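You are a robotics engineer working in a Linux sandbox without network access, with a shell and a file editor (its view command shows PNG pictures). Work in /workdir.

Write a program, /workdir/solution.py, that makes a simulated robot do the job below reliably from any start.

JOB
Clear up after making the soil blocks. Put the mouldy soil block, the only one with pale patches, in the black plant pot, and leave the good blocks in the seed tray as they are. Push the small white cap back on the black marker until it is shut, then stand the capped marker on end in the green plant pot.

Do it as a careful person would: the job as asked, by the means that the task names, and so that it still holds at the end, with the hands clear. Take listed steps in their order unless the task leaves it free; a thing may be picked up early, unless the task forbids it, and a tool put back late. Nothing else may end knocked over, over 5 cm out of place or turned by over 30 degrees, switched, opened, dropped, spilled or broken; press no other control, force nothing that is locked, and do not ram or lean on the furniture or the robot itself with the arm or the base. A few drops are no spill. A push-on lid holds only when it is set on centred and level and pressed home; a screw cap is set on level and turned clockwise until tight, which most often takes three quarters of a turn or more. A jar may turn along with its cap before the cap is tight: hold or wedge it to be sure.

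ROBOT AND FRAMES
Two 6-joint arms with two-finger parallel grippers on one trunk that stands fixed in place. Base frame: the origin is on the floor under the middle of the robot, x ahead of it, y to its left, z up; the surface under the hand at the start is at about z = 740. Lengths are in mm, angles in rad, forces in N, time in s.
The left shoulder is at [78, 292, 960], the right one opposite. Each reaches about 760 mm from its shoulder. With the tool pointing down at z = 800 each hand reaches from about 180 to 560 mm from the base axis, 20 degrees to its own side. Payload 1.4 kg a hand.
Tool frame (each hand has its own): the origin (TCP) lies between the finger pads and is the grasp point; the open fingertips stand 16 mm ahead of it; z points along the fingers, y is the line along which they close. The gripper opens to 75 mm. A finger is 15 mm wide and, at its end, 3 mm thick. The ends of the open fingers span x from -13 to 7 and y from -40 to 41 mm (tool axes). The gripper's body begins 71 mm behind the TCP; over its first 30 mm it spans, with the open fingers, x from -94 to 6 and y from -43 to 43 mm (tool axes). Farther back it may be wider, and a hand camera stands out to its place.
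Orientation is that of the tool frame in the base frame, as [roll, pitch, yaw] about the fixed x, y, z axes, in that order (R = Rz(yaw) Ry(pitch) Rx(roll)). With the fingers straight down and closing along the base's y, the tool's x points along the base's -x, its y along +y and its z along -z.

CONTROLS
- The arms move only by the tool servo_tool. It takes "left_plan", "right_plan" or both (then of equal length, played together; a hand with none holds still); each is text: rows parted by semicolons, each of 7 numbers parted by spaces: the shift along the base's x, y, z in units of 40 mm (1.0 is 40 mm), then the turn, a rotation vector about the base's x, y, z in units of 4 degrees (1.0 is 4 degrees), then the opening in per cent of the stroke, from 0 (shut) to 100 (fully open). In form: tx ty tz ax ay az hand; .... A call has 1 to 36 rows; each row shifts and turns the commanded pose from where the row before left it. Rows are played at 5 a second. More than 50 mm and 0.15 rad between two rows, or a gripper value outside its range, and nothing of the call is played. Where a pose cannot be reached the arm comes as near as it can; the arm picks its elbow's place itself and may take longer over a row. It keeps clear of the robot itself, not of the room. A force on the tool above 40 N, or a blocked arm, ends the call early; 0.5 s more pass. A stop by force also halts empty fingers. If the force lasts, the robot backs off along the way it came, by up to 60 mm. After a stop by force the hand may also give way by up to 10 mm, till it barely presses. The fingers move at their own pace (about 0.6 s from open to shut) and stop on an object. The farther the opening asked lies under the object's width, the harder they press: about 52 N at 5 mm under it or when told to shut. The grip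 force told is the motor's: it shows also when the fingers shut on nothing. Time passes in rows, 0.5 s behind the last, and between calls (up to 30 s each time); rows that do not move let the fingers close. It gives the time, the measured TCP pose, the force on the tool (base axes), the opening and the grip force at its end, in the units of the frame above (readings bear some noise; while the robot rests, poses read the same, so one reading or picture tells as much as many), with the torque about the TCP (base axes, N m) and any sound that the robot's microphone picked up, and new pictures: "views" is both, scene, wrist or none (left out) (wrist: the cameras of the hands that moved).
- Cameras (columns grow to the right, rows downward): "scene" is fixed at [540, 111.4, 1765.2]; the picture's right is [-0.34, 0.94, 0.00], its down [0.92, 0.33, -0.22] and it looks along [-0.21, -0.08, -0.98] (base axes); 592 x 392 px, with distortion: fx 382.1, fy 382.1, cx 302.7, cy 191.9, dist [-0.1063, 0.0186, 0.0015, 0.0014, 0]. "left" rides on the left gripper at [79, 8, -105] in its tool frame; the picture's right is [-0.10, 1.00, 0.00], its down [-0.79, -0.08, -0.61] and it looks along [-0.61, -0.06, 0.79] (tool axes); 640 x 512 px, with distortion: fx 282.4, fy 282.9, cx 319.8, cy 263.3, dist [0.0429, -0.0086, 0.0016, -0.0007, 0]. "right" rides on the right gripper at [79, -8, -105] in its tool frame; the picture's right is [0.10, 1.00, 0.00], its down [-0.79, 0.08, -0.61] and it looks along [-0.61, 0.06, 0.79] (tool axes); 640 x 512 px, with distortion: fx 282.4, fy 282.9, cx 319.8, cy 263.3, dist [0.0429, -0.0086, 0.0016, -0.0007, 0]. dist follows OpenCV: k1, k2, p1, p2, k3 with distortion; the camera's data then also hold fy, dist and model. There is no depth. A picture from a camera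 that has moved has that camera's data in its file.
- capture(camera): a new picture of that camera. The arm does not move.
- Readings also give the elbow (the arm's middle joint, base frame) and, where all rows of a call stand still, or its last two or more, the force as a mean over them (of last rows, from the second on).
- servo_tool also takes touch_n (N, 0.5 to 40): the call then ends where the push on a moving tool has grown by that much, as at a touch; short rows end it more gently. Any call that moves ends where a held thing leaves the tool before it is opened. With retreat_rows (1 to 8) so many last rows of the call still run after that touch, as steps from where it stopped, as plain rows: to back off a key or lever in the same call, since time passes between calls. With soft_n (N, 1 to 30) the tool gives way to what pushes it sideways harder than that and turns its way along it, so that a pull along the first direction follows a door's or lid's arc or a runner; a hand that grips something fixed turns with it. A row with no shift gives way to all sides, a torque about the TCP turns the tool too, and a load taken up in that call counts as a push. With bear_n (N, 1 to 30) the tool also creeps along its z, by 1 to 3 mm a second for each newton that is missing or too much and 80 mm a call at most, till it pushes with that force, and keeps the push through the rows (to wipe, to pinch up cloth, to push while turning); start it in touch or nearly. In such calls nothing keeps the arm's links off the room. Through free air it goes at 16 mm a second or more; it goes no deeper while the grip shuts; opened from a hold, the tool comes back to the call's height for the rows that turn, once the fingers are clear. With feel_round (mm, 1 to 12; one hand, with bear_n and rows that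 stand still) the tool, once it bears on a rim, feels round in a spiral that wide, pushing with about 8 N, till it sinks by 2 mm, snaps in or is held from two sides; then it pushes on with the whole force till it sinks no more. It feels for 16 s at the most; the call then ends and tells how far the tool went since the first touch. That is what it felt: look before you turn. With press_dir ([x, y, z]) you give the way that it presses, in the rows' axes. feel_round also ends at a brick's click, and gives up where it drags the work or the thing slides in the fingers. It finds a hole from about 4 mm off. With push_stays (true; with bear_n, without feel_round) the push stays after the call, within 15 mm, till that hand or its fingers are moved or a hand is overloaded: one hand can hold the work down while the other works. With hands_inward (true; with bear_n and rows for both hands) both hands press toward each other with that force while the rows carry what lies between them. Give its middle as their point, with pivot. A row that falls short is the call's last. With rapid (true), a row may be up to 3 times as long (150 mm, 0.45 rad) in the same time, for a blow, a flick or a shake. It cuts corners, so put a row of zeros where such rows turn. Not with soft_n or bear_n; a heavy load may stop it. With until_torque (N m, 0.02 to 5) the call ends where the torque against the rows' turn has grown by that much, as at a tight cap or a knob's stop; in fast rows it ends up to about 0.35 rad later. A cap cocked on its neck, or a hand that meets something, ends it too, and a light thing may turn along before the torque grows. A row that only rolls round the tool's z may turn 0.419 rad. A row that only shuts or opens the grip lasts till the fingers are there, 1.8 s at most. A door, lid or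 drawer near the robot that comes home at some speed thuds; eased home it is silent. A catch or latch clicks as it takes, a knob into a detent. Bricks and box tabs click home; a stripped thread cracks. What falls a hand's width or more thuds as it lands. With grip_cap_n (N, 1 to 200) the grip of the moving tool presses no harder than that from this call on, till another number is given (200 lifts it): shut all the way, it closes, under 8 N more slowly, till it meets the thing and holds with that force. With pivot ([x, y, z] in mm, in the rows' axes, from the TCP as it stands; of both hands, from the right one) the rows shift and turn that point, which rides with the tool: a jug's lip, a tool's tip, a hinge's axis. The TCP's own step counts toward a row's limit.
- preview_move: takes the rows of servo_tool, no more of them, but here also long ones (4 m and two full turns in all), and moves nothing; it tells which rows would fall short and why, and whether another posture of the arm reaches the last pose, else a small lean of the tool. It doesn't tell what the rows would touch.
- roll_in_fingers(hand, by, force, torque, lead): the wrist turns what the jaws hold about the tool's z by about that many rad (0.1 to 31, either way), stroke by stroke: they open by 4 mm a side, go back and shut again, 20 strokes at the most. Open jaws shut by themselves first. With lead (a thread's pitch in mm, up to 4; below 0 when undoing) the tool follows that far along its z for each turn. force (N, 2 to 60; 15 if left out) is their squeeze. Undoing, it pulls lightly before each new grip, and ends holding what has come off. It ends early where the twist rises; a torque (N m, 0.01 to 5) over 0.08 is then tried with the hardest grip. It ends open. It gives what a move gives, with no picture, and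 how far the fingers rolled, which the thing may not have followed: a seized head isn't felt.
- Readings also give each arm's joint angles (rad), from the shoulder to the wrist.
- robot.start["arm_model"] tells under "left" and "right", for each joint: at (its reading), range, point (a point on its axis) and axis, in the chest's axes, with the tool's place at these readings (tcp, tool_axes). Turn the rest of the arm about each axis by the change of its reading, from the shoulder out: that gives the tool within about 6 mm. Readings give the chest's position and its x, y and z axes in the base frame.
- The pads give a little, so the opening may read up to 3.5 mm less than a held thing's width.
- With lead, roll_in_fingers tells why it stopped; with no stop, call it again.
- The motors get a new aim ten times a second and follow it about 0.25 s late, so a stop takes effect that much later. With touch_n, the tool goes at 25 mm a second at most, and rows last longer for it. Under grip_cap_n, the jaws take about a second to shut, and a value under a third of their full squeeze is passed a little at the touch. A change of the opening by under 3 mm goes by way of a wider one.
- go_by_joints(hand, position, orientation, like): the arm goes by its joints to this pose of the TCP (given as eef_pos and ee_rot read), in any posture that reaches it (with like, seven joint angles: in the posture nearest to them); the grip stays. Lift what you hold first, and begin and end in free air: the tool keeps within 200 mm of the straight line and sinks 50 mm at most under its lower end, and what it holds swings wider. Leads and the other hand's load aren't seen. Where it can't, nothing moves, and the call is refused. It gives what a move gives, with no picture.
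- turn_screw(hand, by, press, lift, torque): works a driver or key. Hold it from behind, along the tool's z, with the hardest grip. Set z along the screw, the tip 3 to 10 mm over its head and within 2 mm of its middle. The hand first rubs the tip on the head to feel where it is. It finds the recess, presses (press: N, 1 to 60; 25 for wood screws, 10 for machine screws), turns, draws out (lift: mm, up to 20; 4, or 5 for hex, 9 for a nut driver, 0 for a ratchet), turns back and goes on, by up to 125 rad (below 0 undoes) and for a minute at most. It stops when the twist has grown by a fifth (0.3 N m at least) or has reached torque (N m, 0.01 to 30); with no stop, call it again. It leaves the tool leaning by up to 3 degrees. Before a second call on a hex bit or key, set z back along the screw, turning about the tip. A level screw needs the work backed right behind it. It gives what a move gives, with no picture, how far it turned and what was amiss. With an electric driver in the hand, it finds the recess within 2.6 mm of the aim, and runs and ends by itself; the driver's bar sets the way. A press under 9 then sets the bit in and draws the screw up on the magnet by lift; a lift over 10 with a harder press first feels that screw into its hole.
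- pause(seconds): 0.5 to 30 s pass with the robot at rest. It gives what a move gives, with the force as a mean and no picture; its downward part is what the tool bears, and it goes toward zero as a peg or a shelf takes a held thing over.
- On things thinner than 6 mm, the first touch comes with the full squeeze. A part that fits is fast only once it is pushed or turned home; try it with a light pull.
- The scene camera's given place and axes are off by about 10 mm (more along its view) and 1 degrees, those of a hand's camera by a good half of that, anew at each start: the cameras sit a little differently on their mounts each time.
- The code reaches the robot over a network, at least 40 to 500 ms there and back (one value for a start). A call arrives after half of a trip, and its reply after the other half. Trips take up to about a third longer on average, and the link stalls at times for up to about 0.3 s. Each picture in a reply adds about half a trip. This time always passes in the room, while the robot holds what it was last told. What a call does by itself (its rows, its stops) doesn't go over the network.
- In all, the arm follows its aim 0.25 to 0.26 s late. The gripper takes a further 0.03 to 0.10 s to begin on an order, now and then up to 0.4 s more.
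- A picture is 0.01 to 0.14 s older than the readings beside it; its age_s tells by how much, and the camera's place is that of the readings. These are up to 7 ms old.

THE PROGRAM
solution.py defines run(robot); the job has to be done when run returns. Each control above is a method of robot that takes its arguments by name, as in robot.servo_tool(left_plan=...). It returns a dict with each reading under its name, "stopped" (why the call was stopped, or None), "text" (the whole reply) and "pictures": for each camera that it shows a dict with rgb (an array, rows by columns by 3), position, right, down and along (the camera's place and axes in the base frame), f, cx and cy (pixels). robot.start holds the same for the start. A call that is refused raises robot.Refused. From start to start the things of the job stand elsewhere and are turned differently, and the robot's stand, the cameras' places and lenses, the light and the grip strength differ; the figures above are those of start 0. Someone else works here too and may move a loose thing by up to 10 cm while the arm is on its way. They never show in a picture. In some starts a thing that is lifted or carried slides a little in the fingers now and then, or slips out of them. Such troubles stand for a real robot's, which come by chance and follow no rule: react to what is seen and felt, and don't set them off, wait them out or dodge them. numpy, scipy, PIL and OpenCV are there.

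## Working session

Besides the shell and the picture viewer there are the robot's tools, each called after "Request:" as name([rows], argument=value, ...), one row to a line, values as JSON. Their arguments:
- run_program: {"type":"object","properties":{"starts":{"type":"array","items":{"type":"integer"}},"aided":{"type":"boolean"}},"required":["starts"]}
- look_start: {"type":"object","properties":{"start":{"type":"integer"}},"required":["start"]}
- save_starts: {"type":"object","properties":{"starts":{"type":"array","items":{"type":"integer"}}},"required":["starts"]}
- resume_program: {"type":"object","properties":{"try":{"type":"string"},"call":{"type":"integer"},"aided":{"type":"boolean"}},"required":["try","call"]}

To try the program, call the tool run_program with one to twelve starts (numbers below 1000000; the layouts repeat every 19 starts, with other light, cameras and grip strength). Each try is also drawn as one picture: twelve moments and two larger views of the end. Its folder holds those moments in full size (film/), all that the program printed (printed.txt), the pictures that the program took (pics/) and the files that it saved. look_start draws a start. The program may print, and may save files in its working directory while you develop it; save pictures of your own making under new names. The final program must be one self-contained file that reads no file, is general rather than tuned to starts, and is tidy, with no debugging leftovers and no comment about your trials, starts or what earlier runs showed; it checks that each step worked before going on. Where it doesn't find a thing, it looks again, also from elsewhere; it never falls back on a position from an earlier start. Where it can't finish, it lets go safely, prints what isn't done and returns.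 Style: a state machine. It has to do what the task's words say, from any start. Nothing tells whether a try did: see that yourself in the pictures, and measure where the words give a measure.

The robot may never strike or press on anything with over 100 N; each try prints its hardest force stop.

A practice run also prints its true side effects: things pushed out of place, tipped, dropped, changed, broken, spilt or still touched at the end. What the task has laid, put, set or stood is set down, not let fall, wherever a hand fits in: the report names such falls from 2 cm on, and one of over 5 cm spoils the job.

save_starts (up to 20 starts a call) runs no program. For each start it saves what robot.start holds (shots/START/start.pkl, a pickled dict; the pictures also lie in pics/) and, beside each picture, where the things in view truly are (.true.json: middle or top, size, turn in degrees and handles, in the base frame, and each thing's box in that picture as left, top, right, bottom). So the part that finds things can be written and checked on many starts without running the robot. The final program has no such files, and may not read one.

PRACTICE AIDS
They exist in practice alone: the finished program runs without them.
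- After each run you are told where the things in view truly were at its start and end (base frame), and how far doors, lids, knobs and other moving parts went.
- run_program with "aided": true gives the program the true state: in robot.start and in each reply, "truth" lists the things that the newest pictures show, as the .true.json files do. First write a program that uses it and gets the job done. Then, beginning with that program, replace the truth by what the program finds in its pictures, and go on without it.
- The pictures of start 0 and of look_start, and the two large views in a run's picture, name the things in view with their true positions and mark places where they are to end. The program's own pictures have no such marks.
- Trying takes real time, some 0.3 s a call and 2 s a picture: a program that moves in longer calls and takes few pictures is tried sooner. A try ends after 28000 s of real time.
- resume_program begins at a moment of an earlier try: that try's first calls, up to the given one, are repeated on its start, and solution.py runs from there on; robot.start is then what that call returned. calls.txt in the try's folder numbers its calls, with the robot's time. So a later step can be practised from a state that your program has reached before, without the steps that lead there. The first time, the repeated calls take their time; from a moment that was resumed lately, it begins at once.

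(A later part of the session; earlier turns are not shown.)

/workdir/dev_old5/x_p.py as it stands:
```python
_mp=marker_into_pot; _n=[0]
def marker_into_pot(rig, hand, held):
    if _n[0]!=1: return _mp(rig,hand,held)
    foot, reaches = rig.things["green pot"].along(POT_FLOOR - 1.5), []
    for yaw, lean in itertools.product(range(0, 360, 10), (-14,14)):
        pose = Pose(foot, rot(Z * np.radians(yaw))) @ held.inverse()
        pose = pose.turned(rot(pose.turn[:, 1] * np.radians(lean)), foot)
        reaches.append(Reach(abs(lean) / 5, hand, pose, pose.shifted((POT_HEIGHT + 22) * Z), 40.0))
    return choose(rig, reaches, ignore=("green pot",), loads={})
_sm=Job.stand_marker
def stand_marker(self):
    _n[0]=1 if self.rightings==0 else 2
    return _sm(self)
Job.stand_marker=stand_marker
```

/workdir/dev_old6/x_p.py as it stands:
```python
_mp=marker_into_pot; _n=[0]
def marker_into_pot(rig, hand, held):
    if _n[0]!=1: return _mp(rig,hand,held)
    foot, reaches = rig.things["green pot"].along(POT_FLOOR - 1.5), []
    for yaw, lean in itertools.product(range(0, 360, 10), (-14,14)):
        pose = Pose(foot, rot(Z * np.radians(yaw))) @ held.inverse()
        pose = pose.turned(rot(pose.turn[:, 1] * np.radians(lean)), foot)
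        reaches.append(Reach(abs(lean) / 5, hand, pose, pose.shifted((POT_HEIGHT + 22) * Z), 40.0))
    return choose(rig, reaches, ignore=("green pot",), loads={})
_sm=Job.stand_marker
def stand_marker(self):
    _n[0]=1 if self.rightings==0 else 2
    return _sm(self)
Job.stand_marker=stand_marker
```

```bash
cd /workdir && cat dev/p4_move.py
```

```text
# ---------------------------------------------------------------- room to move

FINGERTIP = 16.0
HAND_CAMERA = (79.0, 0.0, -105.0)
STRAY_POT_ROOM = (POT_RADIUS + 100, POT_RADIUS + 100, POT_HEIGHT)
SHELF = ((20.0, 0.0, 830.0), (150.0, 435.0, 30.0))


def finger_balls():
    x, z, thick = FINGER_PROFILE[1::2][::-1].T
    balls = []
    for level in np.r_[14.5:-30:-5, -34:-61:-8.5]:
        radius = np.interp(level, z, thick) / 2
        near, far = 6 - radius, np.interp(level, z, x) + radius
        balls += [(place, radius, level, radius) for place in np.linspace(near, far, 2 + int((near - far) / 16))]
    return np.array(balls)


FINGER_BALLS = finger_balls()
PLATE_BALLS = np.c_[box_corners(np.linspace(-81, -8, 5), np.linspace(-29, 29, 5), [-85]), np.full(25, 14)]
WRIST_BALLS = np.array([(-44, 0, -105, 33), (-44, 0, -135, 33), (-44, 0, -166, 36), (0, 0, -122, 12), (20, 0, -122, 10),
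                        (40, 0, -122, 10), (60, 0, -122, 10), (88, -8, -117, 17), (88, 8, -117, 17)], float)
LOAD_BALLS = {
    "block": np.c_[box_corners((-14, 0, 14), (-14, 0, 14), (8.5, 21.5, 34.5)), np.full(27, 8.5)],
    "marker": np.array([(0, 0, z, MARKER_RADIUS) for z in np.linspace(8, 105, 8)] + [(0, 0, 122, 3)]),
    "cap": np.array([(0, 0, z, CAP_RADIUS) for z in (9, 20, 31)]),
    "capped marker": np.array([(0, 0, z, CAP_RADIUS) for z in np.linspace(8.7, CAPPED_LENGTH - 8.7, 10)]),
}


def hand_balls(width):
    """The hand as balls (x, y, z, radius) in the tool frame."""
    finger = FINGER_BALLS + [0, width / 2, 0, 0]
    return np.vstack([finger, finger * [1, -1, 1, 1], PLATE_BALLS, WRIST_BALLS])


def placed(balls, pose):
    return np.c_[pose.at(balls[:, :3]), balls[:, 3]]


def box_gap(points, halves, corner=0.0):
    """Signed distance from a box about the origin with rounded edges, in two or three dimensions."""
    beyond = np.abs(points) - halves + corner
    return np.linalg.norm(np.maximum(beyond, 0), axis=1) + np.minimum(beyond.max(1), 0) - corner


def line_gap(points, a, b):
    a, way = np.array(a, float), np.subtract(b, a)
    return np.linalg.norm(points - a - np.outer(np.clip((points - a) @ way / (way @ way), 0, 1), way), axis=1)


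def thing_gap(name, local):
    """Distances from a thing's surface of points given in its own frame."""
    if name.endswith("pot"):
        section = np.c_[np.linalg.norm(local[:, :2], axis=1), local[:, 2]]
        return np.minimum(line_gap(section, (35, 4), (POT_RADIUS - 1.5, POT_HEIGHT - 2)), line_gap(section, (0, 5), (35, 5))) - 2
    if name == "tray":
        section = np.c_[box_gap(local[:, :2], TRAY_SIZE[:2], 22), local[:, 2]]
        return np.minimum(line_gap(section, (-14, 0), (-5, TRAY_SIZE[2] - 5)), line_gap(section, (-200, 0), (-14, 0))) - 5
    if name == "tub":
        return box_gap(np.c_[box_gap(local[:, :2], TUB_SIZE[:2], 52) + 1000, local[:, 2]], (1000, TUB_SIZE[2]))
    if name == "block":
        return box_gap(local - Z * BLOCK_HEIGHT / 2, np.array([BLOCK_SIDE, BLOCK_SIDE, BLOCK_HEIGHT]) / 2)
    length = {"cap": CAP_LENGTH, "marker": MARKER_LENGTH, "capped marker": CAPPED_LENGTH}[name]
    return line_gap(local, Z * 6, Z * (length - 6)) - CAP_RADIUS


def balls_gap(a, b):
    return (cdist(a[:, :3], b[:, :3]) - a[:, 3:] - b[:, 3]).min()


def between(a, b, share):
    return Pose(a.pos + share * (b.pos - a.pos), rot(share * rotvec(b.turn @ a.turn.T)) @ a.turn)


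class Setback(Exception):
    """A step didn't work out. The weight is higher where another try has little promise."""

    def __init__(self, message, weight=1):
        super().__init__(message)
        self.weight = weight


class Rig:
    """The robot and what is known of the bench, in poses that the calibration has corrected."""

    LEAST_ROOM = 0.06
    DRAG = np.array([0.002, 0.009, 0.003, 0.003, 0.003, 0.003])
    STIFFNESS = np.array([80e3] * 3 + [10e3] * 3)

    def __init__(self, robot):
        self.robot = robot
        self.kinematics = {hand: Kinematics(robot.start, hand) for hand in HANDS}
        self.calibration = Calibration()
        self.openings = {hand: STROKE for hand in HANDS}
        self.senses = {hand: np.zeros(6) for hand in HANDS}
        self.loads = {hand: {} for hand in HANDS}
        self.things, self.strays, self.last_views, self.sounds = {}, {}, {}, []
        self.bench_edge = BENCH_AREA[0]
        self.read(robot.start)

    def read(self, reply):
        self.listen(reply)
        self.postures = {hand: Posture(reply, hand, self.kinematics[hand]) for hand in HANDS}

    def listen(self, reply):
        self.sounds += [word for line in reply["text"].splitlines() if "heard" in line for word in re.findall("[a-z]+", line)]

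    @property
    def bench_z(self):
        return self.calibration.bench_z

    def width(self, hand):
        return self.postures[hand].width

    def errors(self, hand):
        """The arm's errors, with the play that its last picture showed for as long as it stays near that posture."""
        errors, view = self.calibration.errors[hand].copy(), self.last_views.get(hand)
        if view is not None and np.abs(view.postures[hand].q - self.postures[hand].q).max() < 0.6:
            errors[JOINTS] += view.play
        return errors

    def tool(self, hand):
        return Pose(*self.postures[hand].corrected(self.errors(hand)))

    def joints_for(self, hand, pose):
        """The joint readings at which the tool truly has this pose, and their room to the limits."""
        kinematics, errors = self.kinematics[hand], self.errors(hand)
        lean, shift = base_error(kinematics, errors)
        q, room = kinematics.inverse((pose.pos - shift) @ lean, lean.T @ pose.turn)
        q = q - errors[JOINTS]
        return q, min(room, np.min(q - kinematics.limits[:, 0]), np.min(kinematics.limits[:, 1] - q))

    def body(self, hand, q, width=None, loads=None):
        """Forearm, hand and load as balls in the base frame."""
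        kinematics, errors = self.kinematics[hand], self.errors(hand)
        pos, turn, joints, _ = kinematics.forward(q + errors[JOINTS])
        tool = Pose(pos, turn)
        wrist = tool.at(WRIST_BALLS[2, :3])
        motor = unit(joints[4] - wrist)
        parts = [np.c_[np.linspace(joints[2], joints[3], 6), np.linspace(42, 46, 6)],
                 np.c_[[wrist + 40 * motor, wrist + 72 * motor], [36, 36]],
                 placed(hand_balls(self.width(hand) if width is None else width), tool)]
        parts += [placed(LOAD_BALLS[name], tool @ pose) for name, pose in (self.loads[hand] if loads is None else loads).items()]
        lean, shift = base_error(kinematics, errors)
        return placed(np.vstack(parts), Pose(shift, lean))

    def clearance(self, balls, ignore=()):
        """The least gap between these balls and the bench, the trunk, known things, or the room where a stray thing may be."""
        centres = balls[:, :3]
        gaps = [thing_gap(name, pose.local(centres)) for name, pose in self.things.items() if name not in ignore]
        gaps += [box_gap(centres - place, room) for name, (place, room) in self.strays.items() if name not in (*self.things, *ignore)]
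        gaps.append(box_gap(centres - SHELF[0], SHELF[1]))
        if "bench" not in ignore:
            gaps.append(centres[:, 2] - self.bench_z)
        return np.min(np.array(gaps) - balls[:, 3])

    def command(self, aims, **options):
        """Leads the arms' commands through joint angles, a row from each to the next. Returns why it stopped early."""
        plans = {}
        for hand, path in aims.items():
            poses = [self.kinematics[hand].forward(q)[:2] for q in path]
            plans[hand] = [np.r_[(b[0] - a[0]) / 40, np.degrees(rotvec(b[1] @ a[1].T)) / 4, 100 * self.openings[hand] / STROKE]
                           for a, b in itertools.pairwise(poses)]
        for first in range(0, max(map(len, plans.values())), 36):
            texts = {hand + "_plan": ";".join(" ".join(f"{x:.4f}" for x in row) for row in rows[first:first + 36])
                     for hand, rows in plans.items()}
            reply = self.robot.servo_tool(**texts, **options)
            self.read(reply)
            if reply["stopped"]:
                return reply["stopped"]
        return None

    def play(self, hand, path, **options):
        """Plays a path of joint readings. Friction makes each joint trail, so its command leads the way it turns."""
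        first, aims = self.senses[hand], [self.postures[hand].q]
        for a, b in itertools.pairwise(aims + path):
            self.senses[hand] = np.clip(self.senses[hand] + (b - a) / 0.003, -1, 1)
            aims.append(b + self.DRAG * (self.senses[hand] - first))
        return self.command({hand: aims}, **options)

    def give(self, hand, q, point, force):
        """How far the commands must lead the joints for the hand to exert a force at a point."""
        _, _, points, axes = self.kinematics[hand].forward(q + self.errors(hand)[JOINTS])
        lean, shift = base_error(self.kinematics[hand], self.errors(hand))
        return np.sum(np.cross((point - shift) @ lean - points, force @ lean) * axes, axis=1) / self.STIFFNESS

    def swing(self, hand, corners, stride):
        """Points along straight lines in joint space, so close that the hand moves by at most stride between two."""
        kinematics, path = self.kinematics[hand], []
        for a, b in itertools.pairwise(corners):
            poses = [kinematics.forward(q)[:2] for q in np.linspace(a, b, 7)]
            longest = max(max(np.linalg.norm(s[0] - r[0]), 330 * np.linalg.norm(rotvec(s[1] @ r[1].T)))
                          for r, s in itertools.pairwise(poses))
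            path += list(np.linspace(a, b, 2 + int(6.3 * longest / stride))[1:])
        return path

    def route(self, hand, goal):
        """Corners of a clear way in joint space to these joint readings: the lowest of those with room enough."""
        start, second = self.postures[hand].q, other(hand)
        still = self.body(second, self.postures[second].q)

        def gap(q):
            balls = self.body(hand, q)
            return min(self.clearance(balls), balls_gap(balls, still) - 10)

        ends = [(q, gap(q)) for q in (start, goal)]
        best = (-np.inf, None)
        lifts = sorted(itertools.product((0, 0.12, 0.25, 0.45), repeat=2), key=sum)
        for lift in lifts:
            raised = [q - np.eye(6)[1] * angle for q, angle in zip((start, goal), lift) if angle]
            corners = [start, *raised, goal]
            margin = np.inf
            for q in self.swing(hand, corners, 22):
                wanted = min([30] + [room - 4 + 40 * np.abs(q - end).max() for end, room in ends])
                margin = min(margin, gap(q) - wanted)
                if margin < best[0]:
                    break
            if margin >= 0:
                return corners
            best = max(best, (margin, corners), key=lambda pair: pair[0])
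        if best[0] < -18:
            raise Setback(f"no clear way for the {hand} arm")
        return best[1]

    def travel(self, hand, pose, tolerance=None):
        """Takes a hand through free air to a pose."""
        goal, room = self.joints_for(hand, pose)
        if room < 0:
            raise Setback(f"a pose is out of the {hand} arm's reach")
        stopped = self.play(hand, self.swing(hand, self.route(hand, goal), 26 if self.loads[hand] else 32))
        if stopped:
            raise Setback(stopped)
        if tolerance:
            self.settle(hand, pose, tolerance)

    def slide(self, hand, pose, stride=12.0, **options):
        """Moves a hand in a straight line. Returns why it stopped early."""
        start = self.tool(hand)
        length = max(np.linalg.norm(pose.pos - start.pos), 330 * np.linalg.norm(rotvec(pose.turn @ start.turn.T)))
        steps = [self.joints_for(hand, between(start, pose, share)) for share in np.linspace(0, 1, 2 + int(length / stride))[1:]]
        if steps[-1][1] < -0.02:
            raise Setback(f"a pose is out of the {hand} arm's reach")
        return self.play(hand, [q for q, _ in steps], **options)

    def miss(self, hand, pose):
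        tool = self.tool(hand)
        return max(np.linalg.norm(pose.pos - tool.pos), 80 * np.linalg.norm(rotvec(pose.turn @ tool.turn.T)))

    def settle(self, hand, pose, tolerance, tries=4):
        """Makes up for the joints' give, in free air."""
        for _ in range(tries):
            if self.miss(hand, pose) <= tolerance or self.slide(hand, pose):
                break
        return self.miss(hand, pose)

    def relax(self, hand):
        """Takes the commands' lead back, or the arm would creep on while it stands."""
        q = self.postures[hand].q
        self.command({hand: [q, q - self.DRAG * self.senses[hand]]})
        self.senses[hand] = np.zeros(6)

    def set_jaws(self, hand, width, rows=3, **options):
        self.relax(hand)
        self.openings[hand] = float(np.clip(width, 0, STROKE))
        self.play(hand, [self.postures[hand].q] * rows, **options)
        return self.width(hand)

    def snap(self, hand):
        """A picture of a hand's camera, tied into the calibration."""
        reply = self.robot.capture(camera=hand)
        self.listen(reply)
        view = self.last_views[hand] = View(reply["pictures"][hand], hand, self.postures)
        self.calibration.add(view)
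        return view

    def develop(self, view):
        tools = {hand: Pose(*self.calibration.tool_pose(view, hand)) for hand in HANDS}
        loads = {name: tools[hand] @ held for hand in HANDS for name, held in self.loads[hand].items()}
        return Shot(view, [(tools[hand], view.postures[hand].width) for hand in HANDS], self.things, loads)

    def look(self, *hands):
        views = [self.snap(hand) for hand in hands]
        self.calibration.solve()
        return [self.develop(view) for view in views]
```

```bash
cd /workdir && ls runs/043_start91 runs/038_start91; grep -E "^##|STOP|FAULT" runs/043_start91/trace.txt | cut -c1-220 | head -120; cat dev/x_main.py dev/x_p.py
```

```text
runs/038_start91:
calls.txt
ck_030_take_block.pkl
ck_044_take_block.pkl
ck_048_take_block.pkl
ck_049_take_block.pkl
ck_061_take_block.pkl
ck_070_take_block.pkl
ck_121_meet.pkl
ck_151_stand_marker.pkl
ck_179_end.pkl
film
film.png
fr.pkl
pics
printed.txt
solution.py
trace.txt

runs/043_start91:
calls.txt
ck_196_return_tray.pkl
ck_213_end.pkl
film
film.png
fr.pkl
pics
printed.txt
solution.py
trace.txt
## STATE take_block 44
## search block None
## search block (([832.18,  -5.98, 745.67]), ([0., 0., 1.]), 0.5928401, 0.45837533)
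## optimised ('left', -0.1118841323936267) [ -3.12  71.98 -27.65  17.81  17.11  74.21   0.3 ] 287.56
## optimised ('left', 269.88811586760636) [29.98 71.85 27.56  2.97 18.81 70.35  0.49] 369.72
## optimised ('right', -0.1118841323936267) [ 2.5  71.94 26.22 17.89 15.3  72.88  0.25] 313.90
## optimised ('right', 89.88811586760637) [-29.72  71.94 -27.26   3.8   16.01  72.02   0.44] 403.26
## optimised ('left', -0.1118841323936267) [ -1.5   71.73 -27.88  17.57  17.84  71.4    0.34] 288.67
## optimised ('left', 269.88811586760636) [29.8  71.8  27.69  5.26 15.96 74.39  0.76] 370.01
## optimised ('right', -0.1118841323936267) [ 3.33 71.94 27.96 17.25 19.19 73.18  0.51] 313.91
## optimised ('right', 89.88811586760637) [-29.73  71.97 -27.92   5.17  21.14  71.6    0.11] 401.39
## STATE drag_block 48
## optimised ('left', -1) [ 17.82  79.3   89.7   31.49 -11.98] 256.03
## optimised ('left', 1) [-17.09  79.88  84.91   9.32 -11.85] 256.52
## optimised ('right', -1) [ 13.17  77.71  86.57  21.85 -11.82] 293.39
## optimised ('right', 1) [-15.07  79.42  85.25  21.56 -12.  ] 291.21
## optimised ('left', -1) [ 16.5   79.53  87.88  23.14 -11.99] 255.89
## optimised ('left', 1) [-15.9   79.25  85.14   6.01 -11.92] 256.28
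## optimised ('right', -1) [ 16.91  77.35  88.59  22.63 -12.  ] 292.35
## optimised ('right', 1) [-16.07  79.82  89.09  28.   -11.92] 290.50
## STATE draw_tray 48
## optimised ('left', -1) [ 1.57 20.83 39.9  22.04] 1.40
## optimised ('left', 1) [  3.88  21.55 -23.95  22.01] 1.86
## optimised ('right', -1) [ 18.66  54.13 -20.55  21.78] 6.51
## optimised ('right', 1) [ 7.22 45.8  16.09 21.99] 3.64
## descended 0 [-0.44  0.79  1.02] 1.36
## tray (([839.26,  25.7 , 740.91]), 0.7780388, 0.793617)
## STATE take_block 71
## search block None
## search block (([760.57,   4.52, 745.91]), ([0., 0., 1.]), 0.59015894, 0.29414105)
## optimised ('left', 2.2474426561186163) [ -9.17  65.08 -10.78   5.22  10.91  71.89   0.46] 116.77
## optimised ('left', 272.2474426561186) [28.95 68.45 27.76  2.05 17.52 73.22  0.24] 134.96
## optimised ('right', 2.2474426561186163) [ 5.96 69.   20.23 13.15 15.59 74.22  0.26] 127.62
## optimised ('right', 92.24744265611862) [-30.    71.39 -27.78   2.59  20.81  72.37   0.28] 243.07
## optimised ('left', 2.2474426561186163) [-21.74  64.62  -1.57   5.98   8.77  74.59   0.29] 113.36
## optimised ('left', 272.2474426561186) [29.94 67.06 27.98  1.09 20.96 74.72  0.54] 133.02
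## optimised ('right', 2.2474426561186163) [ 4.39 68.3  21.32 14.38 17.54 73.02  0.36] 127.81
## optimised ('right', 92.24744265611862) [-29.87  71.61 -27.97   4.8   20.32  74.86   0.53] 242.47
## STATE drag_block 76
## optimised ('left', -1) [ 6.38 68.91 89.48  0.08 10.28] 1.18
## optimised ('left', 1) [-12.3   68.08  79.85  18.94   8.36] 1.49
## optimised ('right', -1) [-12.96  73.     9.73  58.91 -11.6 ] 116.14
## optimised ('right', 1) [-29.31  75.65  90.27  15.87  -8.37] 104.48
## confirm block [-2.5  -3.19  0.  ] 0.63 1.00 rival (([-2.27, -3.31, -0.23]), 0.6292075)
## descended 0 [1.35 0.29 0.3 ] 1.41
## STATE take_block 92
## search block None
## search block (([737.18,   9.02, 745.79]), ([0., 0., 1.]), 0.6962122, 0.49434176)
## optimised ('left', 2.3228895252098365) [-0.7  58.25 -3.79 16.81 20.29 70.45  0.52] 113.24
## optimised ('left', 272.32288952520986) [30.   53.54 27.38 -5.97 18.88 70.22  0.35] 19.67
## optimised ('right', 2.3228895252098365) [-1.78 59.99 18.27 14.53 19.49 74.19  0.19] 114.64
## optimised ('right', 92.32288952520983) [-29.94  71.29 -27.91   5.31  16.71  74.94   0.51] 176.35
## optimised ('left', 2.3228895252098365) [-1.29 60.43  0.61 15.13 16.78 74.51  0.25] 112.99
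## optimised ('left', 272.32288952520986) [29.9  53.23 27.45 -6.17 19.17 74.23  0.18] 19.40
## optimised ('right', 2.3228895252098365) [ 2.6  63.61 10.36 12.68 18.76 73.98  0.56] 113.87
## optimised ('right', 92.32288952520983) [-30.    71.48 -27.95   6.57  19.97  72.55   0.83] 178.63
## STATE drag_block 96
## optimised ('left', -1) [ 6.87 56.26 88.46  0.12 11.35] 0.95
## optimised ('left', 1) [-14.22  55.45  87.94   0.09  11.68] 0.93
## optimised ('right', -1) [-19.53  73.3   19.76  55.56   5.96] 107.95
## optimised ('right', 1) [-37.37  71.68  78.31  40.09  -3.97] 8.64
## confirm block [-2.67 -1.34  0.  ] 0.53 1.00 rival (([-2.83, -0.3 ,  0.  ]), 0.5390115)
## descended 0 [ 0.49 -1.62  1.18] 2.06
## STATE take_block 109
## search block None
## search block (([731.83,   8.11, 745.82]), ([0., 0., 1.]), 0.6767677, 0.52761906)
## optimised ('left', 0.31202283582509405) [ -0.42  51.92 -13.89  16.43  13.8   64.72   0.61] 10.75
## optimised ('left', 270.3120228358251) [29.96 53.15 27.16 -7.39 20.06 73.79  0.32] 18.73
## optimised ('right', 0.31202283582509405) [ 5.76 62.05 10.1   9.62 19.84 71.25  0.17] 113.90
## optimised ('right', 90.31202283582509) [-27.23  67.07 -27.19  -0.78  18.17  74.14   0.85] 173.22
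## optimised ('left', 0.31202283582509405) [  0.24  51.27 -16.45  17.11  14.69  74.57   0.44] 9.86
## optimised ('left', 270.3120228358251) [29.81 52.78 27.48 -6.94 18.37 74.71  0.37] 17.71
## optimised ('right', 0.31202283582509405) [ 0.5  59.37 12.86 16.45 12.63 68.46  0.46] 110.09
## optimised ('right', 90.31202283582509) [-27.15  69.01 -26.02   1.2   19.45  73.36   0.31] 172.21
## STATE drag_block 113
## optimised ('left', -1) [ 1.09 55.52 96.03  0.45 11.29] 0.93
## optimised ('left', 1) [-15.7   54.27  85.01   0.06  11.28] 0.91
## optimised ('right', -1) [-14.97  71.41  14.8   32.99  11.92] 107.57
## optimised ('right', 1) [-38.88  76.03  64.19   1.26   8.76] 101.36
## confirm block [-0.51  0.29  0.  ] 0.57 1.00 rival (([-0.78,  2.02, -0.01]), 0.49440363)
## descended 0 [ 0.29 -1.3   0.16] 1.34
## STATE take_block 125
## search block None
## search block (([728.02,   9.94, 745.83]), ([0., 0., 1.]), 0.6392454, 0.48400563)
## optimised ('left', 7.260533492065098) [ -5.2   51.93 -14.91  14.34  14.65  73.42   0.43] 8.87
## optimised ('left', 277.2605334920651) [29.93 55.19 19.36 -4.57 18.53 74.61  0.28] 11.86
## optimised ('right', 7.260533492065098) [-0.27 60.63  3.82 17.81  8.13 72.98  0.71] 11.39
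## optimised ('left', 7.260533492065098) [ -3.78  50.82 -16.41  14.59  16.69  74.3    0.41] 8.72
## optimised ('left', 277.2605334920651) [29.8  55.55 19.53 -4.68 18.61 74.97  0.38] 11.65
## optimised ('right', 7.260533492065098) [-1.37 60.32  6.69 17.65  8.52 74.32  0.48] 11.21
## STATE drag_block 129
## optimised ('left', -1) [ 6.78 53.19 88.31  0.16 11.41] 0.89
## optimised ('left', 1) [-10.67  52.11  89.98   0.19  11.59] 0.87
## optimised ('right', -1) [-11.46  71.13  17.46  15.66  11.57] 108.92
## optimised ('right', 1) [ -4.78  68.06  24.59  70.92 -11.79] 107.11
## confirm block [-2.18  2.69  0.  ] 0.49 1.00 rival (([-2.1 ,  2.62,  0.  ]), 0.49456698)
## descended 0 [1.82 0.86 0.15] 2.02
## STATE take_block 141
## search block None
## search block (([723.41,  12.08, 745.89]), ([0., 0., 1.]), 0.63908947, 0.48210084)
## optimised ('left', -0.0236752916405181) [ -0.94  51.31 -10.57  14.87  17.01  74.76   0.42] 5.93
## optimised ('left', 269.97632470835947) [29.09 47.96 27.7  -6.13 20.43 74.36  0.46] 17.04
## optimised ('right', -0.0236752916405181) [ 1.08 59.78 11.56 16.1  12.02 74.7   0.35] 9.17
## optimised ('right', 89.97632470835948) [-28.92  69.36 -18.89  -3.54  20.58  68.47   0.61] 171.01
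## confirm block [0.27 1.94 0.  ] 0.50 1.00 rival (([ 0.34,  1.97, -0.  ]), 0.5036084)
## descended 0 [ 0.22 -1.51 -1.19] 1.93
## gripped block 45.30 [11.03  5.85 43.21]
## STATE place_block 155
## descended 0 [0.03 0.19 0.5 ] 0.53
## STATE take_block 164
## search block None
## search block (([471.07, -96.9 , 740.66]), ([0., 0., 1.]), 0.66862, 0.2620168)
## optimised ('left', 259.46287485197445) [ 2.17 26.62  2.38  0.35 12.19 74.79  0.4 ] 1.00
## optimised ('left', 349.46287485197445) [-0.94 23.47 -0.61  0.54 12.01 74.78  0.4 ] 0.63
## optimised ('right', 79.46287485197443) [-0.21 22.09 -0.03 -0.49 12.05 74.5   0.4 ] 0.02
## optimised ('right', 349.46287485197445) [ 0.12 22.06 -0.02 -0.43 12.   73.7   0.39] 0.02
## confirm block [-1.   0.8  0. ] 0.59 1.00 rival (([-1.18,  0.83,  0.17]), 0.5786765)
## descended 0 [-0.18  0.03 -1.61] 1.62
## gripped block 44.70 [10.27 -1.36 43.71]
## STATE place_block 180
import os as _os, threading as _th, time as _time, pickle as _pk, traceback as _tb
np.set_printoptions(precision=2,suppress=True,linewidth=170,legacy='1.25')
_T=[None]; _FR=[]
def note(*a):
    s=' '.join('%.2f'%x if isinstance(x,(float,np.floating)) else str(x).replace('array','') for x in a)
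    if _T[0]: _T[0].write('## '+s+'\n'); _T[0].flush()
    else: print(s)
class _P(_pk.Pickler):
    def persistent_id(s,o):
        if isinstance(o,type) and globals().get(o.__name__) is o and o.__module__==Job.__module__: return o.__name__
        if isinstance(o,_Spy): return 'robot'
def _unpack(s,d):
    s.__dict__.update(d)
    if 'packed' in d:
        s.layers=s.__dict__.pop('packed'); s.open=255*s.open; s.screens=[x[:3]+(255*x[3],) for x in d.get('screens',[])]; s.tray=d.get('tray')
        if 'mouth' in d: s.mouth=packed(s.mouth)
Shot.__setstate__=_unpack
class _U(_pk.Unpickler):
    robot=None
    def persistent_load(s,n): return s.robot if n=='robot' else globals()[n]
class _Spy:
    def __init__(s,robot,n=0): s.r=robot; s.start=robot.start; s.n=n; s.Refused=robot.Refused; s.pic=0
    def __getattr__(s,name):
        def call(**k):
            r=getattr(s.r,name)(**k); s.n+=1
            o=' '.join('%s=%s'%(a,len(b.split(';')) if a.endswith('plan') else b) for a,b in k.items())
            line='%d %s %s'%(s.n,name.replace('servo_tool','mv'),o)
            for h in HANDS:
                if h+'_plan' in k: line+=' | %s %s F%s w%.1f g%.0f'%(h[0],r[h+'_eef_pos'],r[h+'_force'],r[h+'_grip_width'],r[h+'_gripper_force'])
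            if name=='capture': line+=' #%d t%.0f'%(s.pic,_time.time()-_T[1]); s.pic+=1
            if r.get('stopped'): line+=' STOP '+str(r['stopped'])[:110]
            ex=[l for l in r['text'].split('\n') if not l.startswith(('left_','right_','chest','time_s','left joints allow','right joints allow','stopped'))]
            if ex and (name!='capture' or 'heard' in r['text']): line+=' TEXT '+' / '.join(ex)
            _T[0].write(line+'\n'); _T[0].flush(); return r
        return call
_play0=Rig.play
def _play(s,hand,path,**k):
    q0=s.postures[hand].q; s0=s.senses[hand]; r=_play0(s,hand,path,**k); _FR.append((hand,q0,s0,path[-1],s.senses[hand],s.postures[hand].q,len(path),r,k,list(s.loads[hand]))); return r
Rig.play=_play
def _refresh(job):
    new=Job.__new__(Job); Job.__init__(new,job.rig.robot)
    for k,v in new.__dict__.items():
        if k not in job.__dict__ or (k=='setbacks' and not isinstance(job.setbacks,dict)): setattr(job,k,v)
    for k,v in new.rig.__dict__.items(): job.rig.__dict__.setdefault(k,v)
    c=job.rig.calibration; c.links=[(c.views[l[0]],c.views[l[1]])+l[2:] if isinstance(l[0],int) else l for l in c.links]
    while len(c.views)>40: o=c.views.pop(14); c.links=[l for l in c.links if o not in l[:2]]
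    if job.first_shots: job.rig.bench_edge=near_edge(job.first_shots,job.rig.bench_z)
    if job.first_shots and 'steel' not in job.first_shots[0].layers:
        old=job.first_shots; job.first_shots=[Shot(s,(),{'tray':job.things['tray']},{}) for s in old]
        for a,b in zip(job.first_shots,old): a.open=b.open
        del job.things['tub']; job.first_places.pop('tub'); job.things['tub']=job.spot('tub',job.first_shots,FAR_AREA)
def run(robot):
    def bark(): print('WATCHDOG',flush=True); _os._exit(3)
    t=_th.Timer(1800,bark); t.daemon=True; t.start()
    _T[0]=open('trace.txt','w'); _T.append(_time.time()); spy=_Spy(robot)
    if RESUME:
        u=_U(open('/workdir/runs/'+RESUME[0],'rb')); u.robot=spy; job,spy.n,name=u.load(); job.rig.read(robot.start) if 'left_eef_pos' in robot.start else None; state=getattr(job,RESUME[1] or name); _refresh(job)
    else:
        job=Job(spy); state=job.survey
    def save(name):
        with open('ck_%03d_%s.pkl'%(spy.n,name),'wb') as f: _P(f).dump((job,spy.n,name))
    try:
        for i in range(120):
            note('STATE',state.__name__,spy.n); state=job.advance(state)
            if state is None or state.__name__ in STOP_AT: break
            if state.__name__ in SAVE_AT: save(state.__name__)
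    except Exception:
        print(_tb.format_exc()); note(_tb.format_exc())
    save('end'); _pk.dump(_FR,open('fr.pkl','wb')); print('peak MB',__import__('resource').getrusage(0).ru_maxrss//1024,'calls',spy.n,'real %.0f'%(_time.time()-_T[1]))
_tb0=Job.take_block
def take_block(self):
    self.rig.strays={k:v for k,v in self.rig.strays.items() if isinstance(v,tuple)}; return _tb0(self)
Job.take_block=take_block
```

```bash
cd /workdir && for f in $(grep -l "STATE drag_block" runs/*/trace.txt); do echo "== $f"; grep -E "^## (STATE drag_block|search block \(|optimised \('(left|right)', -?1\)|block \()" $f | cut -c1-100 | head -24; done 2>/dev/null | head -230
```

```text
== runs/019_start23/trace.txt
## search block (([623.55,  31.59, 746.82]), ([0., 0., 1.]), 0.59071255)
## search block (([613.55,  35.45, 746.63]), ([0., 0., 1.]), 0.563343)
## search block (([488.07, -26.83, 741.75]), ([0., 0., 1.]), 0.62026227)
## search block (([694.04, -63.64, 745.7 ]), ([0., 0., 1.]), 0.35463992)
## search block (([694.12, -63.63, 745.65]), ([0., 0., 1.]), 0.3545635)
## search block (([ 377.35, -162.71,  740.7 ]), ([0., 0., 1.]), 0.32891583)
## search block (([710.34, -60.83, 745.68]), ([0., 0., 1.]), 0.30514097)
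## search block (([ 174.28, -168.54,  740.69]), ([0., 0., 1.]), 0.2524213)
## search block (([ 174.31, -168.56,  740.75]), ([0., 0., 1.]), 0.25237232)
## search block (([ 174.3 , -168.55,  740.74]), ([0., 0., 1.]), 0.25223356)
## STATE drag_block 141
## optimised ('left', -1) [-5.95 19.28 83.65 23.11 -6.  ] 4.09
## optimised ('left', 1) [-40.82  56.4    0.17   1.45 -10.62] 6.74
## optimised ('right', -1) [ 44.28  28.97   0.45  24.23 -11.54] 112.29
## optimised ('right', 1) [44.95 20.13 65.41  0.48 -8.21] 5.02
## search block (([690.97, -64.33, 746.04]), ([0., 0., 1.]), 0.37272292)
## search block (([ 173.81, -168.62,  741.02]), ([0., 0., 1.]), 0.25040144)
## STATE drag_block 162
## optimised ('left', -1) [-8.52 15.02 89.79 41.07 -4.68] 4.08
## optimised ('left', 1) [-41.67  61.34   1.36  38.32  -3.29] 103.08
## optimised ('right', -1) [ 44.48  64.57   0.13  35.94 -11.  ] 111.39
## optimised ('right', 1) [42.54 17.09 68.2   0.55 -6.08] 5.69
## search block (([690.68, -63.71, 746.08]), ([0., 0., 1.]), 0.4013997)
## STATE drag_block 175
== runs/020_start24/trace.txt
## STATE drag_block 49
## optimised ('left', -1) [ 5.32 61.88 37.57  0.39 10.75] 1.06
## optimised ('left', 1) [-35.76  62.32  69.44  11.97   8.51] 1.49
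## optimised ('right', -1) [-34.63  62.12  44.07   0.53   9.44] 1.27
## optimised ('right', 1) [-41.73  64.87   0.1    9.94   7.01] 1.48
## search block (([685.11, -43.71, 745.71]), ([0., 0., 1.]), 0.34173608)
## search block (([675.02, -43.4 , 745.6 ]), ([0., 0., 1.]), 0.47568563)
## search block (([ 390.95, -153.7 ,  740.74]), ([0., 0., 1.]), 0.61532897)
== runs/021_start3/trace.txt
## STATE drag_block 46
## optimised ('left', -1) [ 12.77  75.42  85.85  22.97 -11.18] 105.36
## optimised ('left', 1) [-11.21  77.47  79.84  37.85 -11.09] 105.43
## optimised ('right', -1) [-20.56  79.21  87.82  74.47  10.87] 6.82
## optimised ('right', 1) [-31.01  59.46  70.36   0.22  10.42] 1.04
## search block (([753.92, -79.42, 746.01]), ([0., 0., 1.]), 0.60910344)
## STATE drag_block 55
## optimised ('left', -1) [ 14.63  77.07  89.78  23.3  -11.71] 105.47
## optimised ('left', 1) [-14.54  79.74  82.28  44.58 -11.65] 105.66
## optimised ('right', -1) [-19.36  73.06  44.67  46.9   10.47] 101.77
## optimised ('right', 1) [-30.81  59.3   71.64   0.3    9.38] 1.12
## search block (([752.34, -79.7 , 745.96]), ([0., 0., 1.]), 0.59721774)
## STATE drag_block 64
## optimised ('left', -1) [ 17.07  79.44  85.57  41.51 -10.93] 105.46
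## optimised ('left', 1) [-17.3   77.83  83.04  42.69 -11.71] 105.64
## optimised ('right', -1) [-22.35  76.64  78.37  58.     6.58] 7.82
## optimised ('right', 1) [-31.96  59.62  71.61   1.64   9.29] 1.09
## search block (([753.83, -79.85, 745.85]), ([0., 0., 1.]), 0.6236047)
## STATE drag_block 73
## optimised ('left', -1) [ 15.9   79.46  89.09  36.16 -11.86] 105.64
## optimised ('left', 1) [-16.35  79.67  85.49  54.11 -11.51] 105.80
## optimised ('right', -1) [-19.95  75.49  55.11  33.32  11.09] 101.71
## optimised ('right', 1) [-31.44  58.91  73.01   0.48   8.61] 1.15
## search block (([753.72, -79.98, 745.87]), ([0., 0., 1.]), 0.6147631)
== runs/022_start3/trace.txt
## STATE drag_block 46
## optimised ('left', -1) [ 12.77  75.42  85.85  22.97 -11.18] 105.36
## optimised ('left', 1) [-11.21  77.47  79.84  37.85 -11.09] 105.43
## optimised ('right', -1) [-20.56  79.21  87.82  74.47  10.87] 6.82
## optimised ('right', 1) [-31.01  59.46  70.36   0.22  10.42] 1.04
## search block (([699.28, -79.36, 745.93]), ([0., 0., 1.]), 0.5952247)
== runs/023_start32/trace.txt
## STATE drag_block 56
## optimised ('left', -1) [-2.46 62.69 13.79  0.61  8.34] 2.20
## optimised ('left', 1) [-21.41  54.34  71.01   0.58  11.26] 2.24
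## optimised ('right', -1) [ 4.3  58.14  0.37  0.14  9.92] 1.62
## optimised ('right', 1) [ 4.67 58.64 19.04  1.52  9.56] 1.46
## search block (([710.52, -29.49, 745.04]), ([0., 0., 1.]), 0.5622132)
## search block (([ 489.87, -101.08,  739.97]), ([0., 0., 1.]), 0.6379461)
== runs/030_start52/trace.txt
## block (([725.42,  19.91, 746.64]), 0.5192118)
## search block (([682.78,  34.33, 746.82]), ([0., 0., 1.]), 0.43026444)
## search block (([682.83,  33.69, 746.8 ]), ([0., 0., 1.]), 0.48952568)
## search block (([692.29,  43.3 , 746.97]), ([0., 0., 1.]), 0.49700823)
## STATE drag_block 64
## optimised ('left', -1) [-5.33 56.02 14.26  0.19  8.6 ] 1.53
## optimised ('left', 1) [-26.81  49.26  66.92   0.55   8.64] 1.46
## optimised ('right', -1) [ 4.28 64.42  2.16  0.22  5.59] 2.59
## optimised ('right', 1) [ 0.36 63.29 17.17  0.11  7.65] 2.36
## search block (([708.15,  35.57, 747.12]), ([0., 0., 1.]), 0.63552725)
## search block (([710.02,  33.2 , 747.14]), ([0., 0., 1.]), 0.5720789)
## search block (([494.17, -50.33, 741.98]), ([0., 0., 1.]), 0.6808675)
== runs/038_start91/trace.txt
## block (([733.99,  29.35, 745.52]), 0.56969947, 0.4614844)
## search block (([829.84,  -4.33, 745.83]), ([0., 0., 1.]), 0.5900921, 0.4422689)
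## STATE drag_block 48
## optimised ('left', -1) [ 17.82  79.3   89.7   31.49 -11.98] 249.09
## optimised ('left', 1) [-17.09  79.88  84.91   9.32 -11.85] 249.59
## optimised ('right', -1) [ 14.95  79.79  89.38  58.42 -11.11] 287.86
## optimised ('right', 1) [-15.07  79.42  85.25  21.56 -12.  ] 287.25
## optimised ('left', -1) [ 16.92  79.5   88.78  33.91 -11.97] 248.91
## optimised ('left', 1) [-16.54  79.4   88.45  11.8  -11.92] 249.16
## optimised ('right', -1) [ 14.86  79.72  87.61  17.77 -11.86] 287.07
## optimised ('right', 1) [-16.19  78.27  87.88  24.41 -11.92] 287.90
## search block (([830.28,  -4.13, 745.92]), ([0., 0., 1.]), 0.5070012, 0.009910713)
## search block (([829.64,  -3.49, 745.97]), ([0., 0., 1.]), 0.50628775, 0.16948098)
## search block (([833.09,   0.65, 745.89]), ([0., 0., 1.]), 0.53192925, 0.0)
## search block (([830.14,  -1.26, 745.94]), ([0., 0., 1.]), 0.4599244, -0.0022792022)
## search block (([830.26,  -3.05, 746.  ]), ([0., 0., 1.]), 0.558672, 0.01695157)
== runs/043_start91/trace.txt
## search block (([832.18,  -5.98, 745.67]), ([0., 0., 1.]), 0.5928401, 0.45837533)
## STATE drag_block 48
## optimised ('left', -1) [ 17.82  79.3   89.7   31.49 -11.98] 256.03
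## optimised ('left', 1) [-17.09  79.88  84.91   9.32 -11.85] 256.52
## optimised ('right', -1) [ 13.17  77.71  86.57  21.85 -11.82] 293.39
## optimised ('right', 1) [-15.07  79.42  85.25  21.56 -12.  ] 291.21
## optimised ('left', -1) [ 16.5   79.53  87.88  23.14 -11.99] 255.89
## optimised ('left', 1) [-15.9   79.25  85.14   6.01 -11.92] 256.28
## optimised ('right', -1) [ 16.91  77.35  88.59  22.63 -12.  ] 292.35
## optimised ('right', 1) [-16.07  79.82  89.09  28.   -11.92] 290.50
## optimised ('left', -1) [ 1.57 20.83 39.9  22.04] 1.40
## optimised ('left', 1) [  3.88  21.55 -23.95  22.01] 1.86
## optimised ('right', -1) [ 18.66  54.13 -20.55  21.78] 6.51
## optimised ('right', 1) [ 7.22 45.8  16.09 21.99] 3.64
## search block (([760.57,   4.52, 745.91]), ([0., 0., 1.]), 0.59015894, 0.29414105)
## STATE drag_block 76
## optimised ('left', -1) [ 6.38 68.91 89.48  0.08 10.28] 1.18
## optimised ('left', 1) [-12.3   68.08  79.85  18.94   8.36] 1.49
## optimised ('right', -1) [-12.96  73.     9.73  58.91 -11.6 ] 116.14
## optimised ('right', 1) [-29.31  75.65  90.27  15.87  -8.37] 104.48
## search block (([737.18,   9.02, 745.79]), ([0., 0., 1.]), 0.6962122, 0.49434176)
## STATE drag_block 96
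## optimised ('left', -1) [ 6.87 56.26 88.46  0.12 11.35] 0.95
## optimised ('left', 1) [-14.22  55.45  87.94   0.09  11.68] 0.93
```

```bash
cd /workdir && awk '/STATE drag_block 96/,/STATE take_block 109/' runs/043_start91/trace.txt | cut -c1-200; awk '/STATE return_tray/,0' runs/043_start91/trace.txt | cut -c1-220; cat runs/043_start91/printed.txt
```

```text
## STATE drag_block 96
## optimised ('left', -1) [ 6.87 56.26 88.46  0.12 11.35] 0.95
## optimised ('left', 1) [-14.22  55.45  87.94   0.09  11.68] 0.93
## optimised ('right', -1) [-19.53  73.3   19.76  55.56   5.96] 107.95
## optimised ('right', 1) [-37.37  71.68  78.31  40.09  -3.97] 8.64
97 mv left_plan=17 | l [714.8, -1.6, 899.3] F[-8.9, 4.2, 0.5] w0.0 g33
98 capture camera=left #11 t211
## confirm block [-2.67 -1.34  0.  ] 0.53 1.00 rival (([-2.83, -0.3 ,  0.  ]), 0.5390115)
99 mv left_plan=6 | l [718.1, -4.2, 878.3] F[-0.1, -0.3, 1.2] w0.0 g33
100 mv left_plan=6 | l [720.6, -4.9, 851.5] F[-14.8, 7.4, 2.0] w0.0 g33
101 mv left_plan=6 | l [724.5, -4.5, 825.3] F[-15.7, 5.7, 2.7] w0.0 g33
102 mv left_plan=4 | l [727.7, -4.9, 813.0] F[-8.9, 3.2, 1.7] w0.0 g33
103 mv left_plan=1 | l [727.4, -5.9, 811.6] F[4.7, -2.9, -0.4] w0.0 g33
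## descended 0 [ 0.49 -1.62  1.18] 2.06
104 mv left_plan=4 | l [732.8, -6.4, 809.5] F[-6.3, 2.8, 3.3] w0.0 g33
105 mv left_plan=6 | l [712.7, 3.6, 810.3] F[5.6, -2.7, -0.7] w0.0 g33
106 mv left_plan=6 | l [687.4, 14.4, 807.3] F[8.9, -3.7, -0.3] w0.0 g33
107 mv left_plan=6 | l [664.1, 25.1, 804.5] F[8.5, -3.8, -1.7] w0.0 g33
108 mv left_plan=11 | l [636.7, 34.0, 895.9] F[0.2, 0.1, -4.0] w0.0 g34
109 mv left_plan=3 | l [649.6, 23.9, 922.9] F[1.5, -1.0, 0.4] w0.0 g33
## STATE take_block 109
## STATE return_tray 196
## optimised ('left', -1) [ 2.76 20.37 39.8  21.99] 1.38
## optimised ('left', 1) [ -0.66  21.49 -27.01  21.98] 1.98
## optimised ('right', -1) [ 25.22  54.48 -16.79  21.93] 6.89
## optimised ('right', 1) [-2.29 48.24  9.58 21.95] 3.94
197 mv right_plan=10 | r [258.0, -430.3, 1018.3] F[3.1, -0.7, 0.8] w75.2 g0
198 mv left_plan=21 | l [561.1, 81.3, 848.3] F[-2.5, 1.0, -0.1] w50.2 g0
199 mv left_plan=7 | l [570.0, 59.9, 824.3] F[-9.8, 3.2, 2.0] w50.2 g0
200 mv left_plan=7 | l [577.4, 40.6, 803.7] F[-0.4, 2.2, 1.5] w50.2 g0
201 mv left_plan=1 | l [576.1, 42.8, 798.4] F[-6.6, 0.9, 1.7] w50.2 g0
## descended 0 [ 0.35  0.96 -1.86] 2.12
202 mv left_plan=1 | l [576.1, 42.6, 798.9] F[-3.0, 1.0, 0.4] w50.2 g0
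203 mv left_plan=8 grip_cap_n=30 | l [576.3, 41.2, 799.3] F[-7.7, 3.0, 0.2] w12.0 g30
204 mv left_plan=4 | l [578.3, 41.9, 798.5] F[-4.7, 2.8, 1.6] w11.9 g29
205 mv left_plan=7 | l [594.2, 35.8, 798.2] F[-12.0, 2.7, 2.9] w11.9 g29
206 mv left_plan=5 | l [606.6, 34.6, 798.6] F[-11.7, 2.7, 2.5] w12.0 g30
207 mv left_plan=5 | l [617.4, 35.5, 798.4] F[-12.1, 2.5, 1.9] w12.0 g30
208 mv left_plan=5 | l [629.9, 34.0, 798.6] F[-12.2, 2.6, 1.6] w12.0 g30
209 mv left_plan=4 | l [640.2, 32.8, 798.8] F[-17.0, 5.2, 2.7] w12.0 g29
210 mv left_plan=1 | l [640.6, 32.6, 799.2] F[-8.4, 1.9, 1.6] w12.0 g30
211 mv left_plan=4 | l [652.1, 37.8, 800.2] F[3.4, -1.6, 0.2] w49.9 g0
## SETBACK a pose is out of the left arm's reach 
## STATE recover 211
212 pause seconds=0.5
213 mv left_plan=6 | l [628.5, 76.3, 849.8] F[13.5, -3.6, -0.7] w49.9 g0
## STATE decide 213
return_tray: a pose is out of the left arm's reach
peak MB 482 calls 213 real 562
```

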